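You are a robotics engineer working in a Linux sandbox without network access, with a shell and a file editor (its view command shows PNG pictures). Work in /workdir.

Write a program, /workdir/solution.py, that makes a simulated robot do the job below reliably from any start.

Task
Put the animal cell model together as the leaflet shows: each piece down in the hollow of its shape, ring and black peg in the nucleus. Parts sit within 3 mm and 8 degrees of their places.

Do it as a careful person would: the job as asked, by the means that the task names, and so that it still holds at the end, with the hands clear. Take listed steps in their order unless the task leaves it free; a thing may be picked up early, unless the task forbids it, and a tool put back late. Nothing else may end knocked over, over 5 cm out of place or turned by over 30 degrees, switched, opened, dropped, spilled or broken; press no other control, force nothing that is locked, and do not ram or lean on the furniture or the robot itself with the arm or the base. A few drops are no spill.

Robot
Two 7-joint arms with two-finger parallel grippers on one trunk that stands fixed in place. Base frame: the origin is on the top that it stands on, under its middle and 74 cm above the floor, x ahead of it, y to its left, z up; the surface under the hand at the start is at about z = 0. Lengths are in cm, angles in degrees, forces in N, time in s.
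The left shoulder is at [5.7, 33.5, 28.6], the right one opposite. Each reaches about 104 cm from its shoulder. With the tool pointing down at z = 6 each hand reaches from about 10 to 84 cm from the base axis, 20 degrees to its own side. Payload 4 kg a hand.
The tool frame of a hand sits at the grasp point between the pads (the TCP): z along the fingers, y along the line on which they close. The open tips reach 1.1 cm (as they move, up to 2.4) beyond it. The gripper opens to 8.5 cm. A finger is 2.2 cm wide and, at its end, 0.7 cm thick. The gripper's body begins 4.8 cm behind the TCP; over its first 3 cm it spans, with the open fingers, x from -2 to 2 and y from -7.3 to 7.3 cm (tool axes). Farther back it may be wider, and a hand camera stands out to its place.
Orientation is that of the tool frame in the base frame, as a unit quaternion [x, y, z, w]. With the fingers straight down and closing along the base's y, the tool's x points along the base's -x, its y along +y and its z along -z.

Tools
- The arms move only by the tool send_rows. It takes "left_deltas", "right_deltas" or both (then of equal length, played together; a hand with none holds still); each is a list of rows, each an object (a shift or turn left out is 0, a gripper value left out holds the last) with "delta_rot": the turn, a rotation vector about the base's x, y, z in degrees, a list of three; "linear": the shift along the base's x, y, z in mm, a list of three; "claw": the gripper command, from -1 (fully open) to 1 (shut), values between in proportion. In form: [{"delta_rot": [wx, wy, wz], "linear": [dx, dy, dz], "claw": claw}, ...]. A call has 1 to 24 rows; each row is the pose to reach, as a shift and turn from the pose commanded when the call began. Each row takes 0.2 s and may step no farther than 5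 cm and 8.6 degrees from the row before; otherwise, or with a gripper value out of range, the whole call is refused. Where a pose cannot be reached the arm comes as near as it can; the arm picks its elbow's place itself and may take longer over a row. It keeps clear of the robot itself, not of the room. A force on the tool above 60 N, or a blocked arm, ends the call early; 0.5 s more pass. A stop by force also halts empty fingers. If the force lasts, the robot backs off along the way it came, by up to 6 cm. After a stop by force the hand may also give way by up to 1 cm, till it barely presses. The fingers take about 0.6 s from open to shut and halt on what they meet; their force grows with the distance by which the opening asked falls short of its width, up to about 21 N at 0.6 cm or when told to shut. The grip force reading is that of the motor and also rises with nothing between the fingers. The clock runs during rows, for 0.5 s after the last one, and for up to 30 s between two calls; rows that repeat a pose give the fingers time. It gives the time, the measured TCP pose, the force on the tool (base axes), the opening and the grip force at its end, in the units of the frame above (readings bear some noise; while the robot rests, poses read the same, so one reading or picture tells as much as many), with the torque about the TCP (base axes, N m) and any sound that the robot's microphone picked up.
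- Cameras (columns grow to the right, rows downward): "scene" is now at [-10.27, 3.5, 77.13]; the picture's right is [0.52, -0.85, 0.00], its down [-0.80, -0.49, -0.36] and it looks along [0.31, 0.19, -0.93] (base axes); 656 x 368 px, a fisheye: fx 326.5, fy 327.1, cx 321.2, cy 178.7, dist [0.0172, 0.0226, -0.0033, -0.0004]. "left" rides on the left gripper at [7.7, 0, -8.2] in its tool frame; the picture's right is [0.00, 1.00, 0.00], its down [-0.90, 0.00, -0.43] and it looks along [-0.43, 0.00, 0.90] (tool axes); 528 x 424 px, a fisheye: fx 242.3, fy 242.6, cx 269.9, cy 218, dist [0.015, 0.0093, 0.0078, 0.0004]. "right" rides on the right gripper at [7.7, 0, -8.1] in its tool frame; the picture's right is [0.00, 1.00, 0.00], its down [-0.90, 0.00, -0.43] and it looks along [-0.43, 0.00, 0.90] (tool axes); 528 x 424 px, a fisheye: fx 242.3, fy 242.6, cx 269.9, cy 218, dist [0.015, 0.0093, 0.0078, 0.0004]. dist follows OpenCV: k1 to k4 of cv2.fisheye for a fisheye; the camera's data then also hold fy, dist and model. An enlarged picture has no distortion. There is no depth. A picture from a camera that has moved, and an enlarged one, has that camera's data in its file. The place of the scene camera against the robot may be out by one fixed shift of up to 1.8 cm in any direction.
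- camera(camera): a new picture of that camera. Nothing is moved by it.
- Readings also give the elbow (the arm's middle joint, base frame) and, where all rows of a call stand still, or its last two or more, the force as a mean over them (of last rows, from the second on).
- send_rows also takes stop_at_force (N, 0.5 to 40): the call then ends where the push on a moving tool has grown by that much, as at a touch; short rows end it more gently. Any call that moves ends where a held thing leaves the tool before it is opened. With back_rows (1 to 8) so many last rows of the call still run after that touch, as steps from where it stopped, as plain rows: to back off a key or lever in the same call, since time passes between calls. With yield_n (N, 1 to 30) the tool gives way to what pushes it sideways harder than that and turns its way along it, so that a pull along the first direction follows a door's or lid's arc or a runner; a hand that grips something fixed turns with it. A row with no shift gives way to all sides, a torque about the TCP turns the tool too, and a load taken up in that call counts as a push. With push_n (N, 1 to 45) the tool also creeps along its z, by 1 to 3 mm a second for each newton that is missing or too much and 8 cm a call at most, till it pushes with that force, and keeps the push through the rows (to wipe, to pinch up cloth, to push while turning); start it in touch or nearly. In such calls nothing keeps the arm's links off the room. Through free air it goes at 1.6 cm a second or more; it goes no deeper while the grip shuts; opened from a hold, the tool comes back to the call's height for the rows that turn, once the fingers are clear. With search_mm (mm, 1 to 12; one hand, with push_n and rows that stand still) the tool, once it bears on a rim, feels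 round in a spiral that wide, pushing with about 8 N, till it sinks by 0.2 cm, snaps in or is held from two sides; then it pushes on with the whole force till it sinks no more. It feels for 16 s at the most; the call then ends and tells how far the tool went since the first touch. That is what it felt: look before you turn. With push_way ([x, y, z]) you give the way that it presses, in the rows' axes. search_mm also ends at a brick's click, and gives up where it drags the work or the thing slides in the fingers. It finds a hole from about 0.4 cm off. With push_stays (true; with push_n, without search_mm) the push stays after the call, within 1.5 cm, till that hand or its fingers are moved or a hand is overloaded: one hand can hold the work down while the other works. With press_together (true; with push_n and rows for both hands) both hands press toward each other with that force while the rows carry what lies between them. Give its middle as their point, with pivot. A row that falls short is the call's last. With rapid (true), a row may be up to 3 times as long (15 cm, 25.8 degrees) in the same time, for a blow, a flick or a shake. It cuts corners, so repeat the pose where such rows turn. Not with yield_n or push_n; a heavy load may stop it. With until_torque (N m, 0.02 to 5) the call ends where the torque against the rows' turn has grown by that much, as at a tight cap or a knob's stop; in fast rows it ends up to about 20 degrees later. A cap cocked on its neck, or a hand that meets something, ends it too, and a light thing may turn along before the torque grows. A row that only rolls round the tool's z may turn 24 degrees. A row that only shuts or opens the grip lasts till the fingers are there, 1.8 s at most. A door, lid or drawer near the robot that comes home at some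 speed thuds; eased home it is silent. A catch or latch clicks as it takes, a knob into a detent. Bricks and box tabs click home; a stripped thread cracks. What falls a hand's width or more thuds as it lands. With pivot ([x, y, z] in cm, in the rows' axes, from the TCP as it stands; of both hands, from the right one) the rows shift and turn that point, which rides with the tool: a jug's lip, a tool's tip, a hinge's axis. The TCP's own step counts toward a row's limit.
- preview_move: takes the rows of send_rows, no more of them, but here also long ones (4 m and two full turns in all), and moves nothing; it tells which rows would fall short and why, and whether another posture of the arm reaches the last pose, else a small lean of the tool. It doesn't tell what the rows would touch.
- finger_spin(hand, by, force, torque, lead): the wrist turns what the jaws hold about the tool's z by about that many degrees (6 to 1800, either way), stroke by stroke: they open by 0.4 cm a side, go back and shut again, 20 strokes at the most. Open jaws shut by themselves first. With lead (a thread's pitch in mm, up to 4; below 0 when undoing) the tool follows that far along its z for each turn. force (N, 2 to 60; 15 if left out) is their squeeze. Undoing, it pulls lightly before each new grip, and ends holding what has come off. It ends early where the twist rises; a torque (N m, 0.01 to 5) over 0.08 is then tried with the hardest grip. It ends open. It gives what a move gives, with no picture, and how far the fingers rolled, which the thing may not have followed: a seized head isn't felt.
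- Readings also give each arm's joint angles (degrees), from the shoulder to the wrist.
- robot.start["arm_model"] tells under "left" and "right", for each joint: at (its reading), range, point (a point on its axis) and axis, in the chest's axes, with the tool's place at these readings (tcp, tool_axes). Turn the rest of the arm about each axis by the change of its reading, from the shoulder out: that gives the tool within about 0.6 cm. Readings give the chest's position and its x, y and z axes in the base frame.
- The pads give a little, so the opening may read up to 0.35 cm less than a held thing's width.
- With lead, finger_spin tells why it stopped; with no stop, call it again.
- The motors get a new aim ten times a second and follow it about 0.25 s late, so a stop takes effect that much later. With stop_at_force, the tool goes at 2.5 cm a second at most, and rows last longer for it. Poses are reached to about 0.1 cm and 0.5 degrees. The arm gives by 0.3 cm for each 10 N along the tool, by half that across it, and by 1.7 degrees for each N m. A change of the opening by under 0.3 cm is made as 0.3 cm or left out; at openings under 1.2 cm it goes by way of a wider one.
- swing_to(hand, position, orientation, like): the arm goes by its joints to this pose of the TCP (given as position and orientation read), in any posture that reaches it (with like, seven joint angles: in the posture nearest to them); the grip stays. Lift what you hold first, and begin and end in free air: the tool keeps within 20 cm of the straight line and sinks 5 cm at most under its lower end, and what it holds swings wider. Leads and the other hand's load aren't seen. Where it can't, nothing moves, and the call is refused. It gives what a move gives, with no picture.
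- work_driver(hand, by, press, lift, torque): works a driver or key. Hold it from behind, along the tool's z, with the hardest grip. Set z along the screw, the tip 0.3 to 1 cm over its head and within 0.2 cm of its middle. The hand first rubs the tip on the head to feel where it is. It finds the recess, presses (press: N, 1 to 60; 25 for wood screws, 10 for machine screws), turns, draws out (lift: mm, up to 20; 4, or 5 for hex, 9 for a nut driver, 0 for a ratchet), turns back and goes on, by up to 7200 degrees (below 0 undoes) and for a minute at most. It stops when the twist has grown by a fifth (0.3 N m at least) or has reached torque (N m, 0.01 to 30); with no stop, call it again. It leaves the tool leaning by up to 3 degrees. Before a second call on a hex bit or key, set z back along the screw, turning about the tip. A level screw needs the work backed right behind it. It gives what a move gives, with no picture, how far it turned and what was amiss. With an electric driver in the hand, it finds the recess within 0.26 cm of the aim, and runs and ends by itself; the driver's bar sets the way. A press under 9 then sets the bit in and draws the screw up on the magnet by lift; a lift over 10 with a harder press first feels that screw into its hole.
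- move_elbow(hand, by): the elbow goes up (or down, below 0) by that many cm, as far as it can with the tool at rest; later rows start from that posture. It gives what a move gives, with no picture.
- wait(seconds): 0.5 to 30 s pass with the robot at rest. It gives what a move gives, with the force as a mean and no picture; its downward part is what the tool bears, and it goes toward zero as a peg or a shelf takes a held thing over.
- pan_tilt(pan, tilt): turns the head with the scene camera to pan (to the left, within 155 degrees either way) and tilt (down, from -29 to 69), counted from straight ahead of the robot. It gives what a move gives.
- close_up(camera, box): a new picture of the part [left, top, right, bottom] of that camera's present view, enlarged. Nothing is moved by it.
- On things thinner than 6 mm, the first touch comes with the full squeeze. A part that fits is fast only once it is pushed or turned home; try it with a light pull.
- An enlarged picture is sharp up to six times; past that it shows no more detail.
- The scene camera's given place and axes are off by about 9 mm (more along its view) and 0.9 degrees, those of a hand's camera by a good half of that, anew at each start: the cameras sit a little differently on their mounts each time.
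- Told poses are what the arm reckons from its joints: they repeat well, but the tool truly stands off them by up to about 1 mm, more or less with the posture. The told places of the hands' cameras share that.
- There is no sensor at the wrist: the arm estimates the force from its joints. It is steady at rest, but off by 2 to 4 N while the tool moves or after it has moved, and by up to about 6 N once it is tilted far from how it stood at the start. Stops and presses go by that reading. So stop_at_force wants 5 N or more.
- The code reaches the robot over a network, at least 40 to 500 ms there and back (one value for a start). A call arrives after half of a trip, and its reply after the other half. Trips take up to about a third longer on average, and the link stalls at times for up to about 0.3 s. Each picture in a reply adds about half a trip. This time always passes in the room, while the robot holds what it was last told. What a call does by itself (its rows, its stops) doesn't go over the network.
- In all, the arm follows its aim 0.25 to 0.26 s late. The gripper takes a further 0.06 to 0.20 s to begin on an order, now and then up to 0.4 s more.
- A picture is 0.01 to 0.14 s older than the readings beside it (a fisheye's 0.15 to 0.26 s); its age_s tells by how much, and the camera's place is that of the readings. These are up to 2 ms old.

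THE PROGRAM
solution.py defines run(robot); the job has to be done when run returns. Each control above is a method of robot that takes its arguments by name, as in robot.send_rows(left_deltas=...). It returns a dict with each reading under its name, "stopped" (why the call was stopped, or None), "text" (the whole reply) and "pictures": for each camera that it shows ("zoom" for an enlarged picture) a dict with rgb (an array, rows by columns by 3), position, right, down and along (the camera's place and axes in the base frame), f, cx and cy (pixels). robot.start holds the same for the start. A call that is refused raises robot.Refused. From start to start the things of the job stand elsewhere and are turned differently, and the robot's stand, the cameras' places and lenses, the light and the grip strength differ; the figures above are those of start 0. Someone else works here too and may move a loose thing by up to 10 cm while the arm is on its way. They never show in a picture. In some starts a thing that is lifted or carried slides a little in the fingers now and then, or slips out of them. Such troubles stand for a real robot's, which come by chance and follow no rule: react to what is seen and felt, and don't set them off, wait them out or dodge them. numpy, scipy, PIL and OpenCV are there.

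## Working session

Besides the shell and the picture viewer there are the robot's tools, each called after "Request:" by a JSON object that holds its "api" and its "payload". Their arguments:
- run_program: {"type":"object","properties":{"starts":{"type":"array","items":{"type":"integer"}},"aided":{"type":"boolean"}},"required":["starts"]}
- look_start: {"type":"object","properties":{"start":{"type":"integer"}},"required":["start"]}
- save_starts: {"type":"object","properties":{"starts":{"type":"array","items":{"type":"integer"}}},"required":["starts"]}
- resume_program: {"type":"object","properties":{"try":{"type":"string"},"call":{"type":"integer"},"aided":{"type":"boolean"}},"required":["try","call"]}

Start 0 reads:
clock: 0.0
left_position: [41.15, 20.51, 28.39]
left_orientation: [0.0, 1.0, 0.0, 0.0]
left_force: [0.0, 0.0, 0.0]
left_wrist_torque: [0.0, 0.0, 0.0]
left_grip_width: 8.51
left_grip_force: 0.0
left_joint angles: [-31.5, 25.6, -73.0, 97.7, 25.3, 75.8, 133.6]
left_elbow: [20.48, 43.1, 66.81]
right_position: [43.62, -14.65, 24.98]
right_orientation: [0.0, 1.0, 0.0, 0.0]
right_force: [0.0, 0.0, 0.0]
right_wrist_torque: [0.0, 0.0, 0.0]
right_grip_width: 8.51
right_grip_force: 0.1
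right_joint angles: [-1.3, 22.5, -38.1, 94.7, 14.8, 67.9, 139.8]
right_elbow: [21.7, -33.99, 67.61]
chest position: [-0.01, 0.01, 28.58]
chest axes: [[1.0, 0.0, 0.0], [0.0, 1.0, 0.0], [0.0, 0.0, 1.0]]
head pan, tilt: [31.4, 68.8]
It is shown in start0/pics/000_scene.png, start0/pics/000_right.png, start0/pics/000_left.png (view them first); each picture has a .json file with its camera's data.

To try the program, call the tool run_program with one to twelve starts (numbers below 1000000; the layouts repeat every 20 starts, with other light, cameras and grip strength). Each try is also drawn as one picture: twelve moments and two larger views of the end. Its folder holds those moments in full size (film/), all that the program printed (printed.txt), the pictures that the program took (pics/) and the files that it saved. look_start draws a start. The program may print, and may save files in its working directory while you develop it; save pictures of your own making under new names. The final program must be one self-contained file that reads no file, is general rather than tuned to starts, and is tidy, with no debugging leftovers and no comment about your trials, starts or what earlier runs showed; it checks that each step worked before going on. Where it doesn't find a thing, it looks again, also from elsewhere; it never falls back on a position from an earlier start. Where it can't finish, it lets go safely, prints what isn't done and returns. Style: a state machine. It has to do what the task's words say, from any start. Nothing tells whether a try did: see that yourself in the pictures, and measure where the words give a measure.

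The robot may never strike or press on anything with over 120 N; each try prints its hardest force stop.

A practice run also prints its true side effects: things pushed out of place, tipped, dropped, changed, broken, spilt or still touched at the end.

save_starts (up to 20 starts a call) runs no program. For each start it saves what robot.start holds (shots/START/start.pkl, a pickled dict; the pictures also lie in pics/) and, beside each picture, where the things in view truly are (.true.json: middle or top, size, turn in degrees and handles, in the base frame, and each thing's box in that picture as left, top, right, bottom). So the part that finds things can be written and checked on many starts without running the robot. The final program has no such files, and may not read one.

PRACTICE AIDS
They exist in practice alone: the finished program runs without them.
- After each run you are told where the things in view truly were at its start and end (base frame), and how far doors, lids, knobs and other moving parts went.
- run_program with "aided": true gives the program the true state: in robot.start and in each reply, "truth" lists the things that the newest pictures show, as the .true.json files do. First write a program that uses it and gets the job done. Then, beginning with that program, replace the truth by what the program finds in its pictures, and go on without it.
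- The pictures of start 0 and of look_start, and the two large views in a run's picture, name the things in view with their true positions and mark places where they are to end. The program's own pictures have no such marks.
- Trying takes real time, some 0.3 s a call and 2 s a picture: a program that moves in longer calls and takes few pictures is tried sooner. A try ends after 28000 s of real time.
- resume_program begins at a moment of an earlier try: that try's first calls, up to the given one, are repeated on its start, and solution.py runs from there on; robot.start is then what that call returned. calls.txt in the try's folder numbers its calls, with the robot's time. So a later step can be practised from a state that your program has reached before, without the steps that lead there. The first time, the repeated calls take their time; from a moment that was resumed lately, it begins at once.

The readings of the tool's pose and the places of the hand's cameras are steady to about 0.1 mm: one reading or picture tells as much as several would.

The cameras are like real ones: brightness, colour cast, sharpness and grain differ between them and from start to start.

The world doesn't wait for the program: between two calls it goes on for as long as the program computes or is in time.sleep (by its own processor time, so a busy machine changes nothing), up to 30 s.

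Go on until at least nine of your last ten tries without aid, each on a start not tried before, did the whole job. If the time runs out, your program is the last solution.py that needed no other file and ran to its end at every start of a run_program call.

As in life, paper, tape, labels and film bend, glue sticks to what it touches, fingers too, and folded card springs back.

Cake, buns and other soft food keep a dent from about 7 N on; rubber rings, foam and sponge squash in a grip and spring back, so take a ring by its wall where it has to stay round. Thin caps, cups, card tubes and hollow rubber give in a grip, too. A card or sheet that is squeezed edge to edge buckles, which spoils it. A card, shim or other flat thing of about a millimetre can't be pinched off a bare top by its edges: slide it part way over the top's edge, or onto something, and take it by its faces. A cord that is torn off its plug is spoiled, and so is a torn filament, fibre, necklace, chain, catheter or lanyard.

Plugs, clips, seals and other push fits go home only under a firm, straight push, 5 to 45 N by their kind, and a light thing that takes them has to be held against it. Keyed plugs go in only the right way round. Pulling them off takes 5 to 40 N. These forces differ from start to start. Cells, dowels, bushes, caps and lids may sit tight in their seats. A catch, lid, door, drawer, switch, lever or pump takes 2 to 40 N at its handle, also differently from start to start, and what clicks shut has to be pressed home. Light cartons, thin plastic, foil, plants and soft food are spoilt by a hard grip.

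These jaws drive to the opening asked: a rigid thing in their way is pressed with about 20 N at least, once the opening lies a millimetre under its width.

```bash
cd /workdir; ls -laR . | head -50; cat start0/pics/*.json; nproc; python3 -c "import cv2, scipy, numpy; print(cv2.__version__, scipy.__version__, numpy.__version__)"; python3 --version
```

```text
.:
total 16
drwxr-xr-x  4 agent agent 4096 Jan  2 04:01 .
drwxr-xr-x 22 root  root  4096 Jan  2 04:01 ..
drwxr-xr-x  2 agent agent 4096 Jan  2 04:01 pics
drwxr-xr-x  3 agent agent 4096 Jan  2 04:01 start0

./pics:
total 8
drwxr-xr-x 2 agent agent 4096 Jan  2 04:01 .
drwxr-xr-x 4 agent agent 4096 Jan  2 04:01 ..

./start0:
total 12
drwxr-xr-x 3 agent agent 4096 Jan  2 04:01 .
drwxr-xr-x 4 agent agent 4096 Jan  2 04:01 ..
drwxr-xr-x 2 agent agent 4096 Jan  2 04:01 pics

./start0/pics:
total 1128
drwxr-xr-x 2 agent agent   4096 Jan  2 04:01 .
drwxr-xr-x 3 agent agent   4096 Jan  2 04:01 ..
-rw-r--r-- 1 agent agent    264 Jan  1  1970 000_left.json
-rw-r--r-- 1 agent agent 362831 Jan  1  1970 000_left.png
-rw-r--r-- 1 agent agent    265 Jan  1  1970 000_right.json
-rw-r--r-- 1 agent agent 349769 Jan  1  1970 000_right.png
-rw-r--r-- 1 agent agent    270 Jan  1  1970 000_scene.json
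-rw-r--r-- 1 agent agent 414088 Jan  1  1970 000_scene.png
{"position": [33.48, 20.57, 36.38], "right": [-0.0009, 1.0, 0.0019], "down": [0.903, 0.0001, 0.4297], "along": [0.4297, 0.0022, -0.903], "f": 242.3, "cx": 269.9, "cy": 218.0, "fy": 242.6, "dist": [0.015, 0.0093, 0.0078, 0.0004], "model": "fisheye", "age_s": 0.217}{"position": [35.8, -14.74, 33.18], "right": [-0.0013, 1.0, 0.0016], "down": [0.9028, 0.0006, 0.4301], "along": [0.4301, 0.002, -0.9028], "f": 242.3, "cx": 269.9, "cy": 218.0, "fy": 242.6, "dist": [0.015, 0.0093, 0.0078, 0.0004], "model": "fisheye", "age_s": 0.202}{"position": [-10.27, 3.5, 77.13], "right": [0.5213, -0.8534, 0.0], "down": [-0.7954, -0.4859, -0.3624], "along": [0.3092, 0.1889, -0.932], "f": 326.5, "cx": 321.2, "cy": 178.7, "fy": 327.1, "dist": [0.0172, 0.0226, -0.0033, -0.0004], "model": "fisheye", "age_s": 0.207}2
4.12.0 1.16.1 2.3.5
Python 3.13.15
```

View /workdir/start0/pics/000_scene.png

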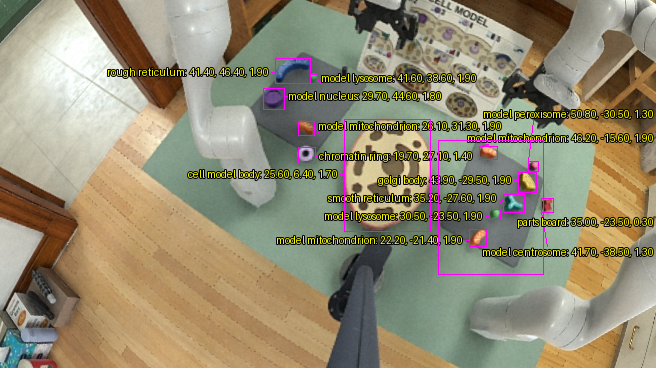

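View /workdir/start0/pics/000_right.png

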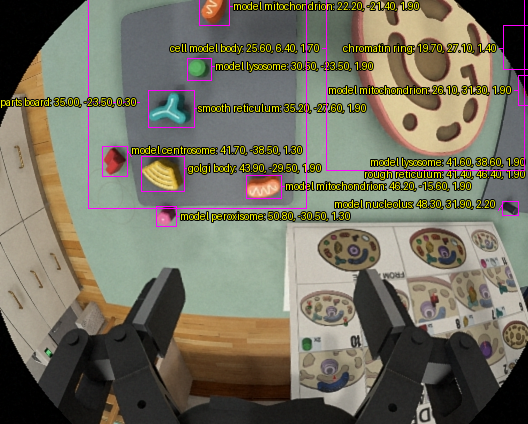

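View /workdir/start0/pics/000_left.png

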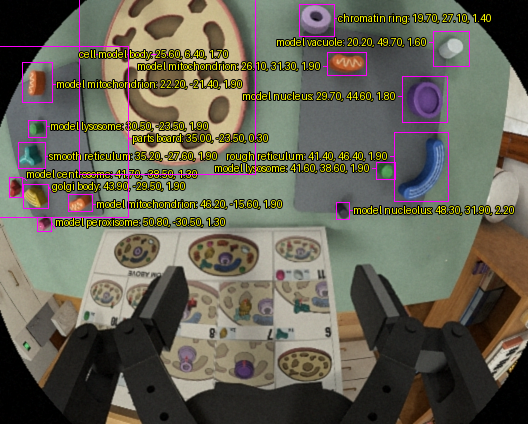

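Request:
{"api": "save_starts", "payload": {"starts": [0,1,2,3,4,5,6,7,8,9,10,11,12,13,14,15,16,17,18,19]}}

```text
shots/0: start.pkl, pics/000_scene.true.json, pics/000_right.true.json, pics/000_left.true.json
shots/1: start.pkl, pics/000_scene.true.json, pics/000_right.true.json, pics/000_left.true.json
shots/2: start.pkl, pics/000_scene.true.json, pics/000_right.true.json, pics/000_left.true.json
shots/3: start.pkl, pics/000_scene.true.json, pics/000_right.true.json, pics/000_left.true.json
shots/4: start.pkl, pics/000_scene.true.json, pics/000_right.true.json, pics/000_left.true.json
shots/5: start.pkl, pics/000_scene.true.json, pics/000_right.true.json, pics/000_left.true.json
shots/6: start.pkl, pics/000_scene.true.json, pics/000_right.true.json, pics/000_left.true.json
shots/7: start.pkl, pics/000_scene.true.json, pics/000_right.true.json, pics/000_left.true.json
shots/8: start.pkl, pics/000_scene.true.json, pics/000_right.true.json, pics/000_left.true.json
shots/9: start.pkl, pics/000_scene.true.json, pics/000_right.true.json, pics/000_left.true.json
shots/10: start.pkl, pics/000_scene.true.json, pics/000_right.true.json, pics/000_left.true.json
shots/11: start.pkl, pics/000_scene.true.json, pics/000_right.true.json, pics/000_left.true.json
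shots/12: start.pkl, pics/000_scene.true.json, pics/000_right.true.json, pics/000_left.true.json
shots/13: start.pkl, pics/000_scene.true.json, pics/000_right.true.json, pics/000_left.true.json
shots/14: start.pkl, pics/000_scene.true.json, pics/000_right.true.json, pics/000_left.true.json
shots/15: start.pkl, pics/000_scene.true.json, pics/000_right.true.json, pics/000_left.true.json
shots/16: start.pkl, pics/000_scene.true.json, pics/000_right.true.json, pics/000_left.true.json
shots/17: start.pkl, pics/000_scene.true.json, pics/000_right.true.json, pics/000_left.true.json
shots/18: start.pkl, pics/000_scene.true.json, pics/000_right.true.json, pics/000_left.true.json
shots/19: start.pkl, pics/000_scene.true.json, pics/000_right.true.json, pics/000_left.true.json
```

Request:
{"api": "look_start", "payload": {"start": 1}}

```text
clock: 0.0
left_position: [47.47, 26.42, 25.4]
left_orientation: [0.001, 1.0, -0.001, 0.001]
left_force: [0.0, 0.0, 0.0]
left_wrist_torque: [0.0, 0.0, 0.0]
left_grip_width: 8.52
left_grip_force: 0.1
left_joint angles: [-24.5, 25.1, -48.2, 93.8, 19.6, 69.9, 152.3]
left_elbow: [21.51, 40.9, 66.9]
right_position: [44.34, -12.23, 32.2]
right_orientation: [0.0, 1.0, 0.0, 0.0]
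right_force: [0.0, 0.0, 0.0]
right_wrist_torque: [0.0, 0.0, 0.0]
right_grip_width: 8.52
right_grip_force: 0.2
right_joint angles: [1.7, 22.0, -39.6, 81.7, 14.0, 81.3, 138.7]
right_elbow: [21.41, -33.21, 67.79]
chest position: [0.02, 0.01, 28.59]
chest axes: [[1.0, 0.0, 0.0], [0.0, 1.0, 0.0], [0.0, 0.0, 1.0]]
head pan, tilt: [16.2, 61.7]
pictures: runs/002_start1/pics/000_scene.png, runs/002_start1/pics/000_right.png, runs/002_start1/pics/000_left.png
```

```bash
cd /workdir; ls shots/0 shots/0/pics runs/*; cat shots/0/pics/000_scene.true.json; echo; python3 -c "
import pickle
s=pickle.load(open('shots/0/start.pkl','rb'))
for k,v in s.items():
    if k=='pictures':
        for c,p in v.items(): print(c,{a:(b if a!='rgb' else b.shape) for a,b in p.items()})
    else: print(k,':',v)
"
```

```text
runs/002_start1:
pics

shots/0:
pics
start.pkl

shots/0/pics:
000_left.json
000_left.png
000_left.true.json
000_right.json
000_right.png
000_right.true.json
000_scene.json
000_scene.png
000_scene.true.json
{"time_s": 0.0, "things": [{"name": "model nucleus", "centre": [29.7, 44.6, 1.8], "size": [5.6, 5.6, 2.4], "yaw": 115.0, "tilt": 0, "foot_top_z": [0.6, 3.0], "box": [263, 88, 284, 109]}, {"name": "rough reticulum", "centre": [41.4, 46.4, 1.9], "size": [11.4, 4.6, 2.6], "yaw": -28.0, "tilt": 0, "foot_top_z": [0.6, 3.2], "box": [275, 58, 310, 83]}, {"name": "smooth reticulum", "centre": [35.2, -27.6, 1.9], "size": [5.1, 3.9, 2.6], "yaw": 87.0, "tilt": 0, "foot_top_z": [0.6, 3.2], "box": [503, 194, 524, 212]}, {"name": "golgi body", "centre": [43.9, -29.5, 1.9], "size": [5.8, 3.3, 2.6], "yaw": -120.0, "tilt": 0, "foot_top_z": [0.6, 3.2], "box": [518, 172, 536, 192]}, {"name": "model mitochondrion", "centre": [26.1, 31.3, 1.9], "size": [4.5, 2.1, 2.6], "yaw": -89.0, "tilt": 0, "foot_top_z":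 [0.6, 3.2], "box": [298, 121, 314, 135]}, {"name": "model mitochondrion", "centre": [46.2, -15.6, 1.9], "size": [4.5, 2.1, 2.6], "yaw": -78.0, "tilt": 0, "foot_top_z": [0.6, 3.2], "box": [479, 146, 497, 159]}, {"name": "model mitochondrion", "centre": [22.2, -21.4, 1.9], "size": [4.5, 2.1, 2.6], "yaw": -16.0, "tilt": 0, "foot_top_z": [0.6, 3.2], "box": [469, 229, 486, 246]}, {"name": "model lysosome", "centre": [41.6, 38.6, 1.9], "size": [2.1, 2.1, 2.6], "yaw": 100.0, "tilt": 0, "foot_top_z": [0.6, 3.2], "box": [310, 74, 317, 83]}, {"name": "model lysosome", "centre": [30.5, -23.5, 1.9], "size": [2.1, 2.1, 2.6], "yaw": -90.0, "tilt": 0, "foot_top_z": [0.6, 3.2], "box": [489, 209, 500, 219]}, {"name": "model peroxisome", "centre": [50.8, -30.5, 1.3], "size": [2.5, 2.2, 2.6], "yaw": 9.0, "tilt": 0, "foot_top_z": [0.0, 2.6], "box": [528, 161, 538, 171]}, {"name": "model vacuole", "centre": [20.2, 49.7, 1.6], "size": [3.8, 2.5, 2.6], "yaw": 118.0, "tilt": 16, "foot_top_z": [-0.2, 3.4]}, {"name": "model centrosome", "centre": [41.7, -38.5, 1.3], "size": [3.0, 2.6, 2.6], "yaw": 41.0, "tilt": 90, "foot_top_z": [0.0, 2.6], "box": [541, 198, 553, 212]}, {"name": "chromatin ring", "centre": [19.7, 27.1, 1.4], "size": [4.0, 4.0, 1.9], "yaw": 145.0, "tilt": 14, "foot_top_z": [-0.2, 3.0], "box": [298, 147, 315, 163]}, {"name": "model nucleolus", "centre": [48.3, 31.9, 2.2], "size": [1.6, 1.6, 3.2], "yaw": 0.0, "tilt": 0, "foot_top_z": [0.6, 3.8]}, {"name": "cell model body", "centre": [25.6, 6.4, 1.7], "size": [30.0, 21.6, 3.3], "yaw": -168.0, "tilt": 0, "foot_top_z": [0.0, 3.3], "box": [344, 119, 430, 231]}, {"name": "parts board", "centre": [35.0, -23.5, 0.3], "size": [24.0, 29.0, 0.6], "yaw": -90.0, "tilt": 0, "foot_top_z": [0.0, 0.6], "box": [438, 140, 543, 274]}]}
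stopped : None
text : clock: 0.0
left_position: [41.15, 20.51, 28.39]
left_orientation: [0.0, 1.0, 0.0, 0.0]
left_force: [0.0, 0.0, 0.0]
left_wrist_torque: [0.0, 0.0, 0.0]
left_grip_width: 8.51
left_grip_force: 0.0
left_joint angles: [-31.5, 25.6, -73.0, 97.7, 25.3, 75.8, 133.6]
left_elbow: [20.48, 43.1, 66.81]
right_position: [43.62, -14.65, 24.98]
right_orientation: [0.0, 1.0, 0.0, 0.0]
right_force: [0.0, 0.0, 0.0]
right_wrist_torque: [0.0, 0.0, 0.0]
right_grip_width: 8.51
right_grip_force: 0.1
right_joint angles: [-1.3, 22.5, -38.1, 94.7, 14.8, 67.9, 139.8]
right_elbow: [21.7, -33.99, 67.61]
chest position: [-0.01, 0.01, 28.58]
chest axes: [[1.0, 0.0, 0.0], [0.0, 1.0, 0.0], [0.0, 0.0, 1.0]]
head pan, tilt: [31.4, 68.8]
clock : 0.0
left_position : [41.15, 20.51, 28.39]
left_orientation : [0.0, 1.0, 0.0, 0.0]
left_force : [0.0, 0.0, 0.0]
left_wrist_torque : [0.0, 0.0, 0.0]
left_grip_width : 8.51
left_grip_force : 0.0
left_joint angles : [-31.5, 25.6, -73.0, 97.7, 25.3, 75.8, 133.6]
left_elbow : [20.48, 43.1, 66.81]
right_position : [43.62, -14.65, 24.98]
right_orientation : [0.0, 1.0, 0.0, 0.0]
right_force : [0.0, 0.0, 0.0]
right_wrist_torque : [0.0, 0.0, 0.0]
right_grip_width : 8.51
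right_grip_force : 0.1
right_joint angles : [-1.3, 22.5, -38.1, 94.7, 14.8, 67.9, 139.8]
right_elbow : [21.7, -33.99, 67.61]
chest position : [-0.01, 0.01, 28.58]
chest axes : [[1.0, 0.0, 0.0], [0.0, 1.0, 0.0], [0.0, 0.0, 1.0]]
head pan, tilt : [31.4, 68.8]
scene {'position': array([-10.27,   3.5 ,  77.13]), 'right': array([ 0.5213, -0.8534,  0.    ]), 'down': array([-0.7954, -0.4859, -0.3624]), 'along': array([ 0.3092,  0.1889, -0.932 ]), 'f': 326.5, 'cx': 321.2, 'cy': 178.7, 'fy': 327.1, 'dist': array([ 0.0172,  0.0226, -0.0033, -0.0004]), 'model': 'fisheye', 'age_s': 0.207, 'rgb': (368, 656, 3)}
right {'position': array([ 35.8 , -14.74,  33.18]), 'right': array([-0.0013,  1.    ,  0.0016]), 'down': array([9.028e-01, 6.000e-04, 4.301e-01]), 'along': array([ 0.4301,  0.002 , -0.9028]), 'f': 242.3, 'cx': 269.9, 'cy': 218.0, 'fy': 242.6, 'dist': array([0.015 , 0.0093, 0.0078, 0.0004]), 'model': 'fisheye', 'age_s': 0.202, 'rgb': (424, 528, 3)}
left {'position': array([33.48, 20.57, 36.38]), 'right': array([-9.0e-04,  1.0e+00,  1.9e-03]), 'down': array([9.030e-01, 1.000e-04, 4.297e-01]), 'along': array([ 0.4297,  0.0022, -0.903 ]), 'f': 242.3, 'cx': 269.9, 'cy': 218.0, 'fy': 242.6, 'dist': array([0.015 , 0.0093, 0.0078, 0.0004]), 'model': 'fisheye', 'age_s': 0.217, 'rgb': (424, 528, 3)}
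arm_model : {'left': {'at': [-31.46, 25.61, -72.98, 97.68, 25.26, 75.78, 133.57], 'range': [[-175.0, 175.0], [-126.0, 126.0], [-175.0, 175.0], [2.0, 145.0], [-175.0, 175.0], [-117.0, 117.0], [-175.0, 175.0]], 'point': [[6.0, 33.0, -12.83], [5.72, 33.46, 0.0], [13.14, 38.75, 18.97], [20.53, 43.05, 38.21], [34.09, 27.97, 33.35], [41.16, 20.53, 30.74], [41.15, 20.52, 13.99]], 'axis': [[0.0, 0.0, -1.0], [-0.522, 0.853, 0.0], [0.3687, 0.2256, 0.9017], [0.5827, 0.6997, -0.4133], [0.6684, -0.7019, -0.246], [0.7242, 0.6896, 0.0004], [0.0, 0.0005, -1.0]], 'slides': [False, False, False, False, False, False, False], 'tcp': [41.15, 20.53, -0.21], 'tool_axes': [[-1.0, -0.0004, 0.0], [-0.0004, 1.0, 0.0005], [0.0, 0.0005, -1.0]]}, 'right': {'at': [-1.33, 22.54, -38.14, 94.71, 14.79, 67.85, 139.75], 'range': [[-175.0, 175.0], [-126.0, 126.0], [-175.0, 175.0], [2.0, 145.0], [-175.0, 175.0], [-117.0, 117.0], [-175.0, 175.0]], 'point': [[6.0, -33.0, -12.83], [5.99, -33.54, 0.0], [14.03, -34.36, 19.44], [21.74, -34.04, 39.02], [36.12, -21.04, 31.33], [43.59, -14.68, 27.34], [43.59, -14.65, 10.6]], 'axis': [[0.0, 0.0, 1.0], [0.0231, 0.9997, 0.0], [-0.3831, 0.0089, -0.9236], [-0.552, 0.7995, 0.2367], [-0.7066, -0.5993, 0.3762], [-0.6467, 0.7627, 0.0001], [-0.0006, -0.0006, 1.0]], 'slides': [False, False, False, False, False, False, False], 'tcp': [43.6, -14.64, -3.61], 'tool_axes': [[-1.0, -0.0008, -0.0006], [-0.0008, 1.0, 0.0006], [0.0006, 0.0006, -1.0]]}}
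```

View /workdir/runs/002_start1/pics/000_scene.png

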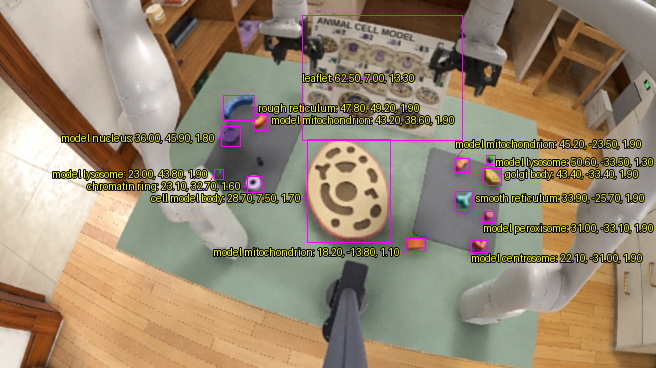

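```bash
cd /workdir; cat > tab.py <<'E'
import json,glob
for s in range(20):
    seen={}
    for c in ['scene','left','right']:
        for t in json.load(open(f'shots/{s}/pics/000_{c}.true.json'))['things']:
            seen[(t['name'],tuple(t['centre']))]=t
    print('== start',s,len(seen))
    for k,t in sorted(seen.items()):
        ex={a:b for a,b in t.items() if a not in('name','centre','size','yaw','tilt','foot_top_z','box')}
        print('  %-20s %-20s %-18s yaw %5.0f tilt %3d z %s %s'%(t['name'],t['centre'],t['size'],t['yaw'],t['tilt'],t['foot_top_z'],ex or ''))
E
python3 tab.py > tab.txt; head -110 tab.txt
```

```text
== start 0 16
  cell model body      [25.6, 6.4, 1.7]     [30.0, 21.6, 3.3]  yaw  -168 tilt   0 z [0.0, 3.3] 
  chromatin ring       [19.7, 27.1, 1.4]    [4.0, 4.0, 1.9]    yaw   145 tilt  14 z [-0.2, 3.0] 
  golgi body           [43.9, -29.5, 1.9]   [5.8, 3.3, 2.6]    yaw  -120 tilt   0 z [0.6, 3.2] 
  model centrosome     [41.7, -38.5, 1.3]   [3.0, 2.6, 2.6]    yaw    41 tilt  90 z [0.0, 2.6] 
  model lysosome       [30.5, -23.5, 1.9]   [2.1, 2.1, 2.6]    yaw   -90 tilt   0 z [0.6, 3.2] 
  model lysosome       [41.6, 38.6, 1.9]    [2.1, 2.1, 2.6]    yaw   100 tilt   0 z [0.6, 3.2] 
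  model mitochondrion  [22.2, -21.4, 1.9]   [4.5, 2.1, 2.6]    yaw   -16 tilt   0 z [0.6, 3.2] 
  model mitochondrion  [26.1, 31.3, 1.9]    [4.5, 2.1, 2.6]    yaw   -89 tilt   0 z [0.6, 3.2] 
  model mitochondrion  [46.2, -15.6, 1.9]   [4.5, 2.1, 2.6]    yaw   -78 tilt   0 z [0.6, 3.2] 
  model nucleolus      [48.3, 31.9, 2.2]    [1.6, 1.6, 3.2]    yaw     0 tilt   0 z [0.6, 3.8] 
  model nucleus        [29.7, 44.6, 1.8]    [5.6, 5.6, 2.4]    yaw   115 tilt   0 z [0.6, 3.0] 
  model peroxisome     [50.8, -30.5, 1.3]   [2.5, 2.2, 2.6]    yaw     9 tilt   0 z [0.0, 2.6] 
  model vacuole        [20.2, 49.7, 1.6]    [3.8, 2.5, 2.6]    yaw   118 tilt  16 z [-0.2, 3.4] 
  parts board          [35.0, -23.5, 0.3]   [24.0, 29.0, 0.6]  yaw   -90 tilt   0 z [0.0, 0.6] 
  rough reticulum      [41.4, 46.4, 1.9]    [11.4, 4.6, 2.6]   yaw   -28 tilt   0 z [0.6, 3.2] 
  smooth reticulum     [35.2, -27.6, 1.9]   [5.1, 3.9, 2.6]    yaw    87 tilt   0 z [0.6, 3.2] 
== start 1 16
  cell model body      [28.7, 7.5, 1.7]     [30.0, 21.6, 3.3]  yaw    27 tilt   0 z [0.0, 3.3] 
  chromatin ring       [23.1, 32.7, 1.6]    [4.0, 4.0, 1.9]    yaw    46 tilt   0 z [0.6, 2.5] 
  golgi body           [43.4, -33.4, 1.9]   [5.8, 3.3, 2.6]    yaw  -123 tilt   0 z [0.6, 3.2] 
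  leaflet              [62.5, 7.0, 13.3]    [42.0, 19.3, 26.5] yaw   -90 tilt   0 z [0.0, 26.5] 
  model centrosome     [22.1, -31.0, 1.9]   [3.0, 2.6, 2.6]    yaw  -114 tilt   0 z [0.6, 3.2] 
  model lysosome       [23.0, 43.8, 1.9]    [2.1, 2.1, 2.6]    yaw   123 tilt   0 z [0.6, 3.2] 
  model lysosome       [50.6, -33.5, 1.3]   [2.1, 2.1, 2.6]    yaw   -44 tilt   0 z [0.0, 2.6] 
  model mitochondrion  [18.2, -13.8, 1.1]   [4.5, 2.1, 2.6]    yaw   -71 tilt  90 z [0.0, 2.1] 
  model mitochondrion  [43.2, 38.6, 1.9]    [4.5, 2.1, 2.6]    yaw   155 tilt   0 z [0.6, 3.2] 
  model mitochondrion  [45.2, -23.5, 1.9]   [4.5, 2.1, 2.6]    yaw   -33 tilt   0 z [0.6, 3.2] 
  model nucleolus      [29.8, 33.3, 2.2]    [1.6, 1.6, 3.2]    yaw   -71 tilt   0 z [0.6, 3.8] 
  model nucleus        [36.0, 45.9, 1.8]    [5.6, 5.6, 2.4]    yaw     4 tilt   0 z [0.6, 3.0] 
  model peroxisome     [31.0, -33.1, 1.9]   [2.5, 2.2, 2.6]    yaw  -178 tilt   0 z [0.6, 3.2] 
  model vacuole        [21.9, 49.4, 1.9]    [3.8, 2.5, 2.6]    yaw   154 tilt   0 z [0.6, 3.2] 
  rough reticulum      [47.8, 49.2, 1.9]    [11.4, 4.6, 2.6]   yaw   -33 tilt   0 z [0.6, 3.2] 
  smooth reticulum     [33.9, -25.7, 1.9]   [5.1, 3.9, 2.6]    yaw   132 tilt   0 z [0.6, 3.2] 
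== start 2 16
  cell model body      [35.0, 7.0, 1.7]     [30.0, 21.6, 3.3]  yaw   -90 tilt   0 z [0.0, 3.3] 
  chromatin ring       [36.9, 31.4, 1.6]    [4.0, 4.0, 1.9]    yaw  -155 tilt   0 z [0.6, 2.5] 
  golgi body           [45.4, -33.2, 1.9]   [5.8, 3.3, 2.6]    yaw    51 tilt   0 z [0.6, 3.2] 
  model centrosome     [21.2, -13.6, 1.9]   [3.0, 2.6, 2.6]    yaw    65 tilt   0 z [0.6, 3.2] 
  model lysosome       [28.7, 37.4, 1.9]    [2.1, 2.1, 2.6]    yaw    39 tilt   0 z [0.6, 3.2] 
  model lysosome       [30.7, -23.0, 1.9]   [2.1, 2.1, 2.6]    yaw   -90 tilt   0 z [0.6, 3.2] 
  model mitochondrion  [19.1, 44.3, 1.3]    [4.5, 2.1, 2.6]    yaw    95 tilt   0 z [0.0, 2.6] 
  model mitochondrion  [20.0, -32.0, 1.7]   [4.5, 2.1, 2.6]    yaw     7 tilt  12 z [0.0, 3.5] 
  model mitochondrion  [34.5, -13.0, 1.9]   [4.5, 2.1, 2.6]    yaw    77 tilt   0 z [0.6, 3.2] 
  model nucleolus      [35.4, 38.0, 2.2]    [1.6, 1.6, 3.2]    yaw    55 tilt   0 z [0.6, 3.8] 
  model nucleus        [34.3, 44.5, 1.8]    [5.6, 5.6, 2.4]    yaw   175 tilt   0 z [0.6, 3.0] 
  model peroxisome     [31.8, -33.2, 1.9]   [2.5, 2.2, 2.6]    yaw  -126 tilt   0 z [0.6, 3.2] 
  model vacuole        [19.8, 25.1, 1.3]    [3.8, 2.5, 2.6]    yaw   168 tilt   0 z [0.0, 2.6] 
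  parts board          [35.2, -23.0, 0.3]   [24.0, 29.0, 0.6]  yaw   -90 tilt   0 z [0.0, 0.6] 
  rough reticulum      [44.9, 37.5, 1.9]    [11.4, 4.6, 2.6]   yaw   -83 tilt   0 z [0.6, 3.2] 
  smooth reticulum     [48.4, -13.5, 1.9]   [5.1, 3.9, 2.6]    yaw   -12 tilt   0 z [0.6, 3.2] 
== start 3 16
  cell model body      [29.0, 8.4, 1.7]     [30.0, 21.6, 3.3]  yaw    21 tilt   0 z [0.0, 3.3] 
  chromatin ring       [35.8, 43.0, 1.6]    [4.0, 4.0, 1.9]    yaw  -106 tilt   0 z [0.6, 2.5] 
  golgi body           [44.7, -34.3, 1.9]   [5.8, 3.3, 2.6]    yaw    58 tilt   0 z [0.6, 3.2] 
  model centrosome     [28.5, -13.1, 1.9]   [3.0, 2.6, 2.6]    yaw  -150 tilt   0 z [0.6, 3.2] 
  model lysosome       [22.2, 31.5, 1.9]    [2.1, 2.1, 2.6]    yaw  -113 tilt   0 z [0.6, 3.2] 
  model lysosome       [30.6, -20.6, 1.9]   [2.1, 2.1, 2.6]    yaw   -96 tilt   0 z [0.6, 3.2] 
  model mitochondrion  [23.1, -26.9, 1.9]   [4.5, 2.1, 2.6]    yaw  -151 tilt   0 z [0.6, 3.2] 
  model mitochondrion  [29.1, 50.6, 1.7]    [4.5, 2.1, 2.6]    yaw    98 tilt  11 z [0.0, 3.4] 
  model mitochondrion  [42.3, -27.1, 1.9]   [4.5, 2.1, 2.6]    yaw    55 tilt   0 z [0.6, 3.2] 
  model nucleolus      [37.0, 50.8, 1.6]    [1.6, 1.6, 3.2]    yaw     2 tilt   0 z [0.0, 3.2] 
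  model nucleus        [31.0, 30.0, 1.8]    [5.6, 5.6, 2.4]    yaw  -104 tilt   0 z [0.6, 3.0] 
  model peroxisome     [36.9, -33.5, 1.9]   [2.5, 2.2, 2.6]    yaw  -100 tilt   0 z [0.6, 3.2] 
  model vacuole        [26.2, 42.2, 1.9]    [3.8, 2.5, 2.6]    yaw   -85 tilt   0 z [0.6, 3.2] 
  parts board          [35.0, -23.5, 0.3]   [24.0, 29.0, 0.6]  yaw   -90 tilt   0 z [0.0, 0.6] 
  rough reticulum      [46.0, 34.1, 1.9]    [11.4, 4.6, 2.6]   yaw  -156 tilt   0 z [0.6, 3.2] 
  smooth reticulum     [51.4, -21.5, 1.5]   [5.1, 3.9, 2.6]    yaw  -156 tilt  14 z [-0.5, 3.5] 
== start 4 16
  cell model body      [27.5, -2.8, 1.7]    [30.0, 21.6, 3.3]  yaw   163 tilt   0 z [0.0, 3.3] 
  chromatin ring       [20.8, 37.0, 1.4]    [4.0, 4.0, 1.9]    yaw   -39 tilt  13 z [-0.2, 2.9] 
  golgi body           [44.8, -39.5, 1.9]   [5.8, 3.3, 2.6]    yaw   -54 tilt   0 z [0.6, 3.2] 
  leaflet              [62.5, -3.0, 13.3]   [42.0, 19.3, 26.5] yaw   -90 tilt   0 z [0.0, 26.5] 
  model centrosome     [23.7, -41.2, 1.9]   [3.0, 2.6, 2.6]    yaw   140 tilt   0 z [0.6, 3.2] 
  model lysosome       [30.8, -32.1, 1.9]   [2.1, 2.1, 2.6]    yaw   -96 tilt   0 z [0.6, 3.2] 
  model lysosome       [44.1, 30.4, 1.9]    [2.1, 2.1, 2.6]    yaw   103 tilt   0 z [0.6, 3.2] 
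  model mitochondrion  [38.6, -32.6, 1.9]   [4.5, 2.1, 2.6]    yaw   -92 tilt   0 z [0.6, 3.2] 
  model mitochondrion  [40.2, 37.0, 1.9]    [4.5, 2.1, 2.6]    yaw   104 tilt   0 z [0.6, 3.2] 
  model mitochondrion  [41.1, -46.8, 1.5]   [4.5, 2.1, 2.6]    yaw   158 tilt  16 z [-0.1, 3.2] 
  model nucleolus      [44.1, 16.2, 2.2]    [1.6, 1.6, 3.2]    yaw   -28 tilt   0 z [0.6, 3.8] 
  model nucleus        [23.6, 27.9, 1.8]    [5.6, 5.6, 2.4]    yaw  -134 tilt   0 z [0.6, 3.0] 
  model peroxisome     [38.4, -40.3, 1.9]   [2.5, 2.2, 2.6]    yaw  -113 tilt   0 z [0.6, 3.2] 
  model vacuole        [27.7, 19.8, 1.9]    [3.8, 2.5, 2.6]    yaw    55 tilt   0 z [0.6, 3.2] 
  rough reticulum      [46.9, 39.6, 1.9]    [11.4, 4.6, 2.6]   yaw  -108 tilt   8 z [-0.1, 3.8] 
  smooth reticulum     [48.2, -31.6, 1.9]   [5.1, 3.9, 2.6]    yaw  -113 tilt   0 z [0.6, 3.2] 
== start 5 16
  cell model body      [34.1, 0.9, 1.7]     [30.0, 21.6, 3.3]  yaw    92 tilt   0 z [0.0, 3.3] 
  chromatin ring       [23.3, 27.0, 1.6]    [4.0, 4.0, 1.9]    yaw   123 tilt   0 z [0.6, 2.5] 
  golgi body           [46.2, -35.2, 1.9]   [5.8, 3.3, 2.6]    yaw  -124 tilt   0 z [0.6, 3.2] 
  leaflet              [62.5, 3.5, 13.3]    [42.0, 19.3, 26.5] yaw   -90 tilt   0 z [0.0, 26.5] 
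  model centrosome     [18.5, -30.9, 0.8]   [3.0, 2.6, 2.6]    yaw    99 tilt  90 z [-1.2, 2.7] 
  model lysosome       [30.5, -28.5, 1.9]   [2.1, 2.1, 2.6]    yaw   -89 tilt   0 z [0.6, 3.2] 
  model lysosome       [38.2, 44.1, 1.9]    [2.1, 2.1, 2.6]    yaw   -55 tilt   0 z [0.6, 3.2] 
  model mitochondrion  [22.2, 35.2, 1.9]    [4.5, 2.1, 2.6]    yaw   -94 tilt   0 z [0.6, 3.2] 
  model mitochondrion  [28.6, -38.2, 1.9]   [4.5, 2.1, 2.6]    yaw  -145 tilt   0 z [0.6, 3.2] 
  model mitochondrion  [39.1, -27.3, 1.9]   [4.5, 2.1, 2.6]    yaw   -33 tilt   0 z [0.6, 3.2] 
  model nucleolus      [37.1, 20.0, 0.8]    [1.6, 1.6, 3.2]    yaw   179 tilt  90 z [-0.4, 1.9] 
  model nucleus        [32.2, 30.4, 1.8]    [5.6, 5.6, 2.4]    yaw   -90 tilt   0 z [0.6, 3.0] 
  model peroxisome     [39.2, -38.9, 1.9]   [2.5, 2.2, 2.6]    yaw    37 tilt   0 z [0.6, 3.2] 
  model vacuole        [44.0, 24.1, 1.9]    [3.8, 2.5, 2.6]    yaw   133 tilt   0 z [0.6, 3.2] 
  rough reticulum      [48.7, 33.8, 1.9]    [11.4, 4.6, 2.6]   yaw    72 tilt   0 z [0.6, 3.2] 
  smooth reticulum     [48.1, -22.9, 1.9]   [5.1, 3.9, 2.6]    yaw    58 tilt   0 z [0.6, 3.2] 
== start 6 16
  cell model body      [33.7, 6.2, 1.7]     [30.0, 21.6, 3.3]  yaw   -89 tilt   0 z [0.0, 3.3] 
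  chromatin ring       [21.1, 44.3, 1.4]    [4.0, 4.0, 1.9]    yaw  -118 tilt  14 z [-0.2, 2.9] 
  golgi body           [51.6, -30.7, 1.6]   [5.8, 3.3, 2.6]    yaw    -1 tilt   7 z [0.0, 3.3] 
  leaflet              [62.5, 7.0, 13.3]    [42.0, 19.3, 26.5] yaw   -90 tilt   0 z [0.0, 26.5] 
  model centrosome     [22.9, -29.7, 1.9]   [3.0, 2.6, 2.6]    yaw    55 tilt   0 z [0.6, 3.2] 
  model lysosome       [37.8, 38.3, 1.9]    [2.1, 2.1, 2.6]    yaw  -124 tilt   0 z [0.6, 3.2] 
  model lysosome       [43.2, -32.6, 1.9]   [2.1, 2.1, 2.6]    yaw   -46 tilt   0 z [0.6, 3.2] 
```

```bash
cd /workdir; grep -v "tilt   0" tab.txt | grep -v leaflet; grep "cell model\|leaflet\|board" tab.txt | sort
```

```text
== start 0 16
  chromatin ring       [19.7, 27.1, 1.4]    [4.0, 4.0, 1.9]    yaw   145 tilt  14 z [-0.2, 3.0] 
  model centrosome     [41.7, -38.5, 1.3]   [3.0, 2.6, 2.6]    yaw    41 tilt  90 z [0.0, 2.6] 
  model vacuole        [20.2, 49.7, 1.6]    [3.8, 2.5, 2.6]    yaw   118 tilt  16 z [-0.2, 3.4] 
== start 1 16
  model mitochondrion  [18.2, -13.8, 1.1]   [4.5, 2.1, 2.6]    yaw   -71 tilt  90 z [0.0, 2.1] 
== start 2 16
  model mitochondrion  [20.0, -32.0, 1.7]   [4.5, 2.1, 2.6]    yaw     7 tilt  12 z [0.0, 3.5] 
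== start 3 16
  model mitochondrion  [29.1, 50.6, 1.7]    [4.5, 2.1, 2.6]    yaw    98 tilt  11 z [0.0, 3.4] 
  smooth reticulum     [51.4, -21.5, 1.5]   [5.1, 3.9, 2.6]    yaw  -156 tilt  14 z [-0.5, 3.5] 
== start 4 16
  chromatin ring       [20.8, 37.0, 1.4]    [4.0, 4.0, 1.9]    yaw   -39 tilt  13 z [-0.2, 2.9] 
  model mitochondrion  [41.1, -46.8, 1.5]   [4.5, 2.1, 2.6]    yaw   158 tilt  16 z [-0.1, 3.2] 
  rough reticulum      [46.9, 39.6, 1.9]    [11.4, 4.6, 2.6]   yaw  -108 tilt   8 z [-0.1, 3.8] 
== start 5 16
  model centrosome     [18.5, -30.9, 0.8]   [3.0, 2.6, 2.6]    yaw    99 tilt  90 z [-1.2, 2.7] 
  model nucleolus      [37.1, 20.0, 0.8]    [1.6, 1.6, 3.2]    yaw   179 tilt  90 z [-0.4, 1.9] 
== start 6 16
  chromatin ring       [21.1, 44.3, 1.4]    [4.0, 4.0, 1.9]    yaw  -118 tilt  14 z [-0.2, 2.9] 
  golgi body           [51.6, -30.7, 1.6]   [5.8, 3.3, 2.6]    yaw    -1 tilt   7 z [0.0, 3.3] 
  model mitochondrion  [34.3, -36.5, 1.7]   [4.5, 2.1, 2.6]    yaw   -71 tilt  11 z [-0.1, 3.4] 
  model mitochondrion  [50.9, -24.9, 1.6]   [4.5, 2.1, 2.6]    yaw   150 tilt  10 z [-0.1, 3.4] 
  model nucleolus      [51.7, 23.4, 0.8]    [1.6, 1.6, 3.2]    yaw  -168 tilt  90 z [-0.2, 1.8] 
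== start 7 16
  smooth reticulum     [51.3, -24.4, 1.5]   [5.1, 3.9, 2.6]    yaw  -163 tilt  14 z [-0.5, 3.5] 
== start 8 16
  model vacuole        [15.8, 61.1, 1.6]    [3.8, 2.5, 2.6]    yaw    18 tilt  18 z [-0.1, 3.3] 
  rough reticulum      [44.2, 53.8, 1.8]    [11.4, 4.6, 2.6]   yaw   168 tilt   6 z [0.0, 3.7] 
== start 9 16
  model mitochondrion  [25.6, -47.4, 1.1]   [4.5, 2.1, 2.6]    yaw  -159 tilt  90 z [0.0, 2.2] 
== start 10 16
  model centrosome     [24.2, -36.6, 1.6]   [3.0, 2.6, 2.6]    yaw   -69 tilt  14 z [0.0, 3.2] 
  rough reticulum      [45.6, 46.4, 1.8]    [11.4, 4.6, 2.6]   yaw   159 tilt   5 z [0.0, 3.6] 
== start 11 16
  model centrosome     [14.3, -9.8, 1.7]    [3.0, 2.6, 2.6]    yaw   135 tilt  15 z [-0.1, 3.5] 
  rough reticulum      [15.4, 52.4, 1.8]    [11.4, 4.6, 2.6]   yaw   168 tilt   5 z [-0.1, 3.6] 
== start 12 16
  chromatin ring       [16.0, 39.2, 1.4]    [4.0, 4.0, 1.9]    yaw  -111 tilt  16 z [-0.2, 3.1] 
  model lysosome       [29.7, 14.3, 1.5]    [2.1, 2.1, 2.6]    yaw     8 tilt  13 z [-0.1, 3.0] 
== start 13 16
  golgi body           [44.6, -40.4, 1.8]   [5.8, 3.3, 2.6]    yaw   151 tilt  15 z [-0.3, 4.0] 
  model mitochondrion  [14.5, 39.3, 1.7]    [4.5, 2.1, 2.6]    yaw   -50 tilt  14 z [-0.1, 3.5] 
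  model mitochondrion  [41.7, -22.6, 1.7]   [4.5, 2.1, 2.6]    yaw   150 tilt  18 z [-0.1, 3.6] 
== start 14 16
  model mitochondrion  [31.0, -36.2, 1.7]   [4.5, 2.1, 2.6]    yaw  -125 tilt  15 z [-0.2, 3.6] 
  smooth reticulum     [50.8, -21.4, 1.6]   [5.1, 3.9, 2.6]    yaw   -75 tilt  11 z [-0.1, 3.4] 
== start 15 16
  model mitochondrion  [23.6, -16.3, 1.8]   [4.5, 2.1, 2.6]    yaw    86 tilt  16 z [-0.1, 3.8] 
  model vacuole        [16.1, 45.6, 1.6]    [3.8, 2.5, 2.6]    yaw   144 tilt  13 z [-0.2, 3.4] 
  smooth reticulum     [47.3, -28.9, 1.6]   [5.1, 3.9, 2.6]    yaw   -56 tilt   9 z [-0.2, 3.4] 
== start 16 16
  golgi body           [50.0, -34.4, 1.8]   [5.8, 3.3, 2.6]    yaw    -5 tilt  12 z [-0.1, 3.7] 
  model centrosome     [24.3, -37.3, 1.3]   [3.0, 2.6, 2.6]    yaw    32 tilt  90 z [0.0, 2.6] 
  model mitochondrion  [33.3, -10.2, 1.1]   [4.5, 2.1, 2.6]    yaw  -180 tilt  90 z [0.0, 2.1] 
  rough reticulum      [50.4, 40.0, 1.8]    [11.4, 4.6, 2.6]   yaw   107 tilt   8 z [-0.1, 3.6] 
== start 17 16
  chromatin ring       [21.7, 53.4, 1.5]    [4.0, 4.0, 1.9]    yaw    77 tilt  17 z [-0.2, 3.2] 
  golgi body           [49.7, -26.9, 1.9]   [5.8, 3.3, 2.6]    yaw  -123 tilt  17 z [-0.2, 4.0] 
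  rough reticulum      [20.8, 34.5, 1.7]    [11.4, 4.6, 2.6]   yaw   103 tilt  12 z [-0.2, 3.7] 
== start 18 16
  model nucleolus      [46.5, 38.0, 0.8]    [1.6, 1.6, 3.2]    yaw   -95 tilt  90 z [-0.4, 1.9] 
== start 19 16
  chromatin ring       [23.4, 45.3, 1.4]    [4.0, 4.0, 1.9]    yaw    78 tilt  14 z [-0.1, 2.8] 
  model centrosome     [14.2, -40.3, 1.6]   [3.0, 2.6, 2.6]    yaw   156 tilt  16 z [0.0, 3.3] 
  rough reticulum      [43.4, 43.8, 1.8]    [11.4, 4.6, 2.6]   yaw   -49 tilt  13 z [0.0, 3.7] 
  cell model body      [21.5, 4.7, 1.7]     [30.0, 21.6, 3.3]  yaw   179 tilt   0 z [0.0, 3.3] 
  cell model body      [22.4, 12.9, 1.7]    [30.0, 21.6, 3.3]  yaw     4 tilt   0 z [0.0, 3.3] 
  cell model body      [23.0, 3.5, 1.7]     [30.0, 21.6, 3.3]  yaw   170 tilt   0 z [0.0, 3.3] 
  cell model body      [23.3, 5.0, 1.7]     [30.0, 21.6, 3.3]  yaw   -12 tilt   0 z [0.0, 3.3] 
  cell model body      [25.6, 6.4, 1.7]     [30.0, 21.6, 3.3]  yaw  -168 tilt   0 z [0.0, 3.3] 
  cell model body      [25.9, -1.9, 1.7]    [30.0, 21.6, 3.3]  yaw  -168 tilt   0 z [0.0, 3.3] 
  cell model body      [26.1, 17.2, 1.7]    [30.0, 21.6, 3.3]  yaw   -86 tilt   0 z [0.0, 3.3] 
  cell model body      [26.9, 11.4, 1.7]    [30.0, 21.6, 3.3]  yaw   165 tilt   0 z [0.0, 3.3] 
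  cell model body      [27.5, -2.8, 1.7]    [30.0, 21.6, 3.3]  yaw   163 tilt   0 z [0.0, 3.3] 
  cell model body      [28.7, 7.5, 1.7]     [30.0, 21.6, 3.3]  yaw    27 tilt   0 z [0.0, 3.3] 
  cell model body      [29.0, 8.4, 1.7]     [30.0, 21.6, 3.3]  yaw    21 tilt   0 z [0.0, 3.3] 
  cell model body      [30.0, -3.0, 1.7]    [30.0, 21.6, 3.3]  yaw   -90 tilt   0 z [0.0, 3.3] 
  cell model body      [30.6, -2.6, 1.7]    [30.0, 21.6, 3.3]  yaw   -92 tilt   0 z [0.0, 3.3] 
  cell model body      [33.7, 6.2, 1.7]     [30.0, 21.6, 3.3]  yaw   -89 tilt   0 z [0.0, 3.3] 
  cell model body      [33.8, 11.3, 1.7]    [30.0, 21.6, 3.3]  yaw   -89 tilt   0 z [0.0, 3.3] 
  cell model body      [34.1, 0.9, 1.7]     [30.0, 21.6, 3.3]  yaw    92 tilt   0 z [0.0, 3.3] 
  cell model body      [34.9, 7.0, 1.7]     [30.0, 21.6, 3.3]  yaw   -90 tilt   0 z [0.0, 3.3] 
  cell model body      [34.9, 7.0, 1.7]     [30.0, 21.6, 3.3]  yaw   -90 tilt   0 z [0.0, 3.3] 
  cell model body      [35.0, 7.0, 1.7]     [30.0, 21.6, 3.3]  yaw   -90 tilt   0 z [0.0, 3.3] 
  cell model body      [36.1, 1.0, 1.7]     [30.0, 21.6, 3.3]  yaw    85 tilt   0 z [0.0, 3.3] 
  leaflet              [56.7, -1.7, 13.3]   [42.0, 19.3, 26.5] yaw   -93 tilt   0 z [0.0, 26.5] 
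  leaflet              [56.7, 5.7, 13.3]    [42.0, 19.3, 26.5] yaw   -92 tilt   0 z [0.0, 26.5] 
  leaflet              [56.8, 8.2, 13.3]    [42.0, 19.3, 26.5] yaw   -89 tilt   0 z [0.0, 26.5] 
  leaflet              [57.4, 1.2, 13.3]    [42.0, 19.3, 26.5] yaw   -89 tilt   0 z [0.0, 26.5] 
  leaflet              [57.5, -3.0, 13.3]   [42.0, 19.3, 26.5] yaw   -90 tilt   0 z [0.0, 26.5] 
  leaflet              [57.5, -3.0, 13.3]   [42.0, 19.3, 26.5] yaw   -90 tilt   0 z [0.0, 26.5] 
  leaflet              [57.5, 2.0, 13.3]    [42.0, 19.3, 26.5] yaw   -90 tilt   0 z [0.0, 26.5] 
  leaflet              [61.7, 13.4, 13.3]   [42.0, 19.3, 26.5] yaw   -90 tilt   0 z [0.0, 26.5] 
  leaflet              [61.7, 4.1, 13.3]    [42.0, 19.3, 26.5] yaw   -88 tilt   0 z [0.0, 26.5] 
  leaflet              [62.5, -3.0, 13.3]   [42.0, 19.3, 26.5] yaw   -90 tilt   0 z [0.0, 26.5] 
  leaflet              [62.5, 3.5, 13.3]    [42.0, 19.3, 26.5] yaw   -90 tilt   0 z [0.0, 26.5] 
  leaflet              [62.5, 7.0, 13.3]    [42.0, 19.3, 26.5] yaw   -90 tilt   0 z [0.0, 26.5] 
  leaflet              [62.5, 7.0, 13.3]    [42.0, 19.3, 26.5] yaw   -90 tilt   0 z [0.0, 26.5] 
  parts board          [29.2, -19.0, 0.3]   [24.0, 29.0, 0.6]  yaw   -92 tilt   0 z [0.0, 0.6] 
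  parts board          [30.0, -13.5, 0.3]   [24.0, 29.0, 0.6]  yaw   -90 tilt   0 z [0.0, 0.6] 
  parts board          [35.0, -18.5, 0.3]   [24.0, 29.0, 0.6]  yaw   -90 tilt   0 z [0.0, 0.6] 
  parts board          [35.0, -23.5, 0.3]   [24.0, 29.0, 0.6]  yaw   -90 tilt   0 z [0.0, 0.6] 
  parts board          [35.0, -23.5, 0.3]   [24.0, 29.0, 0.6]  yaw   -90 tilt   0 z [0.0, 0.6] 
  parts board          [35.0, -23.5, 0.3]   [24.0, 29.0, 0.6]  yaw   -90 tilt   0 z [0.0, 0.6] 
  parts board          [35.2, -23.0, 0.3]   [24.0, 29.0, 0.6]  yaw   -90 tilt   0 z [0.0, 0.6] 
```

```bash
cd /workdir; cat > solution.py <<'E'
import numpy as np, pickle, time
from scipy.spatial.transform import Rotation as Rot
def run(robot):
    s=robot.start
    print(s.keys()); print(s.get('truth'))
    st={'r':s}
    def move(hand,p,R=None,claw=None):
        r=st['r']
        p0=np.array(r[hand+'_position']); R0=Rot.from_quat(r[hand+'_orientation'])
        R=R0 if R is None else R
        d=np.array(p)-p0; w=(R*R0.inv()).as_rotvec(degrees=True)
        n=int(max(np.linalg.norm(d)/4,np.linalg.norm(w)/8))+1
        rows=[{'linear':list(d*10*(i+1)/n),'delta_rot':list(w*(i+1)/n)} for i in range(n)]
        t=time.time()
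        r=robot.send_rows(**{hand+'_deltas':rows}); st['r']=r
        print(r['text'], list(r.keys()), list(r['pictures'].keys()), time.time()-t)
        return r
    pics={}
    def zoom(name,cam,box):
        t=time.time()
        r=robot.close_up(camera=cam,box=box)
        p=r['pictures']['zoom']; print(name,r['text'],{k:(v if k!='rgb' else v.shape) for k,v in p.items()},time.time()-t)
        pics[name]=p
    zoom('leaf','scene',[350,0,510,130])
    zoom('body','scene',[330,110,450,240])
    zoom('scene_all','scene',[200,0,600,300])
    down=Rot.from_quat([0,1,0,0])
    lookdown=Rot.from_rotvec([0,25.5,0],degrees=True)*down
    move('left',[27,6.4,22],lookdown)
    r=robot.camera(camera='left'); print(r['text']); pics['l0']=r['pictures']['left']
    zoom('l1','left',[120,60,420,360])
    zoom('l2','left',[170,90,370,250])
    zoom('l3','left',[0,0,528,424])
    move('left',[33,38,22],lookdown)
    zoom('l4','left',[120,60,420,360])
    move('right',[35,-25,22],lookdown)
    zoom('r1','right',[120,60,420,360])
    pickle.dump(pics,open('explore.pkl','wb'))
E
```

```text
(no output)
```

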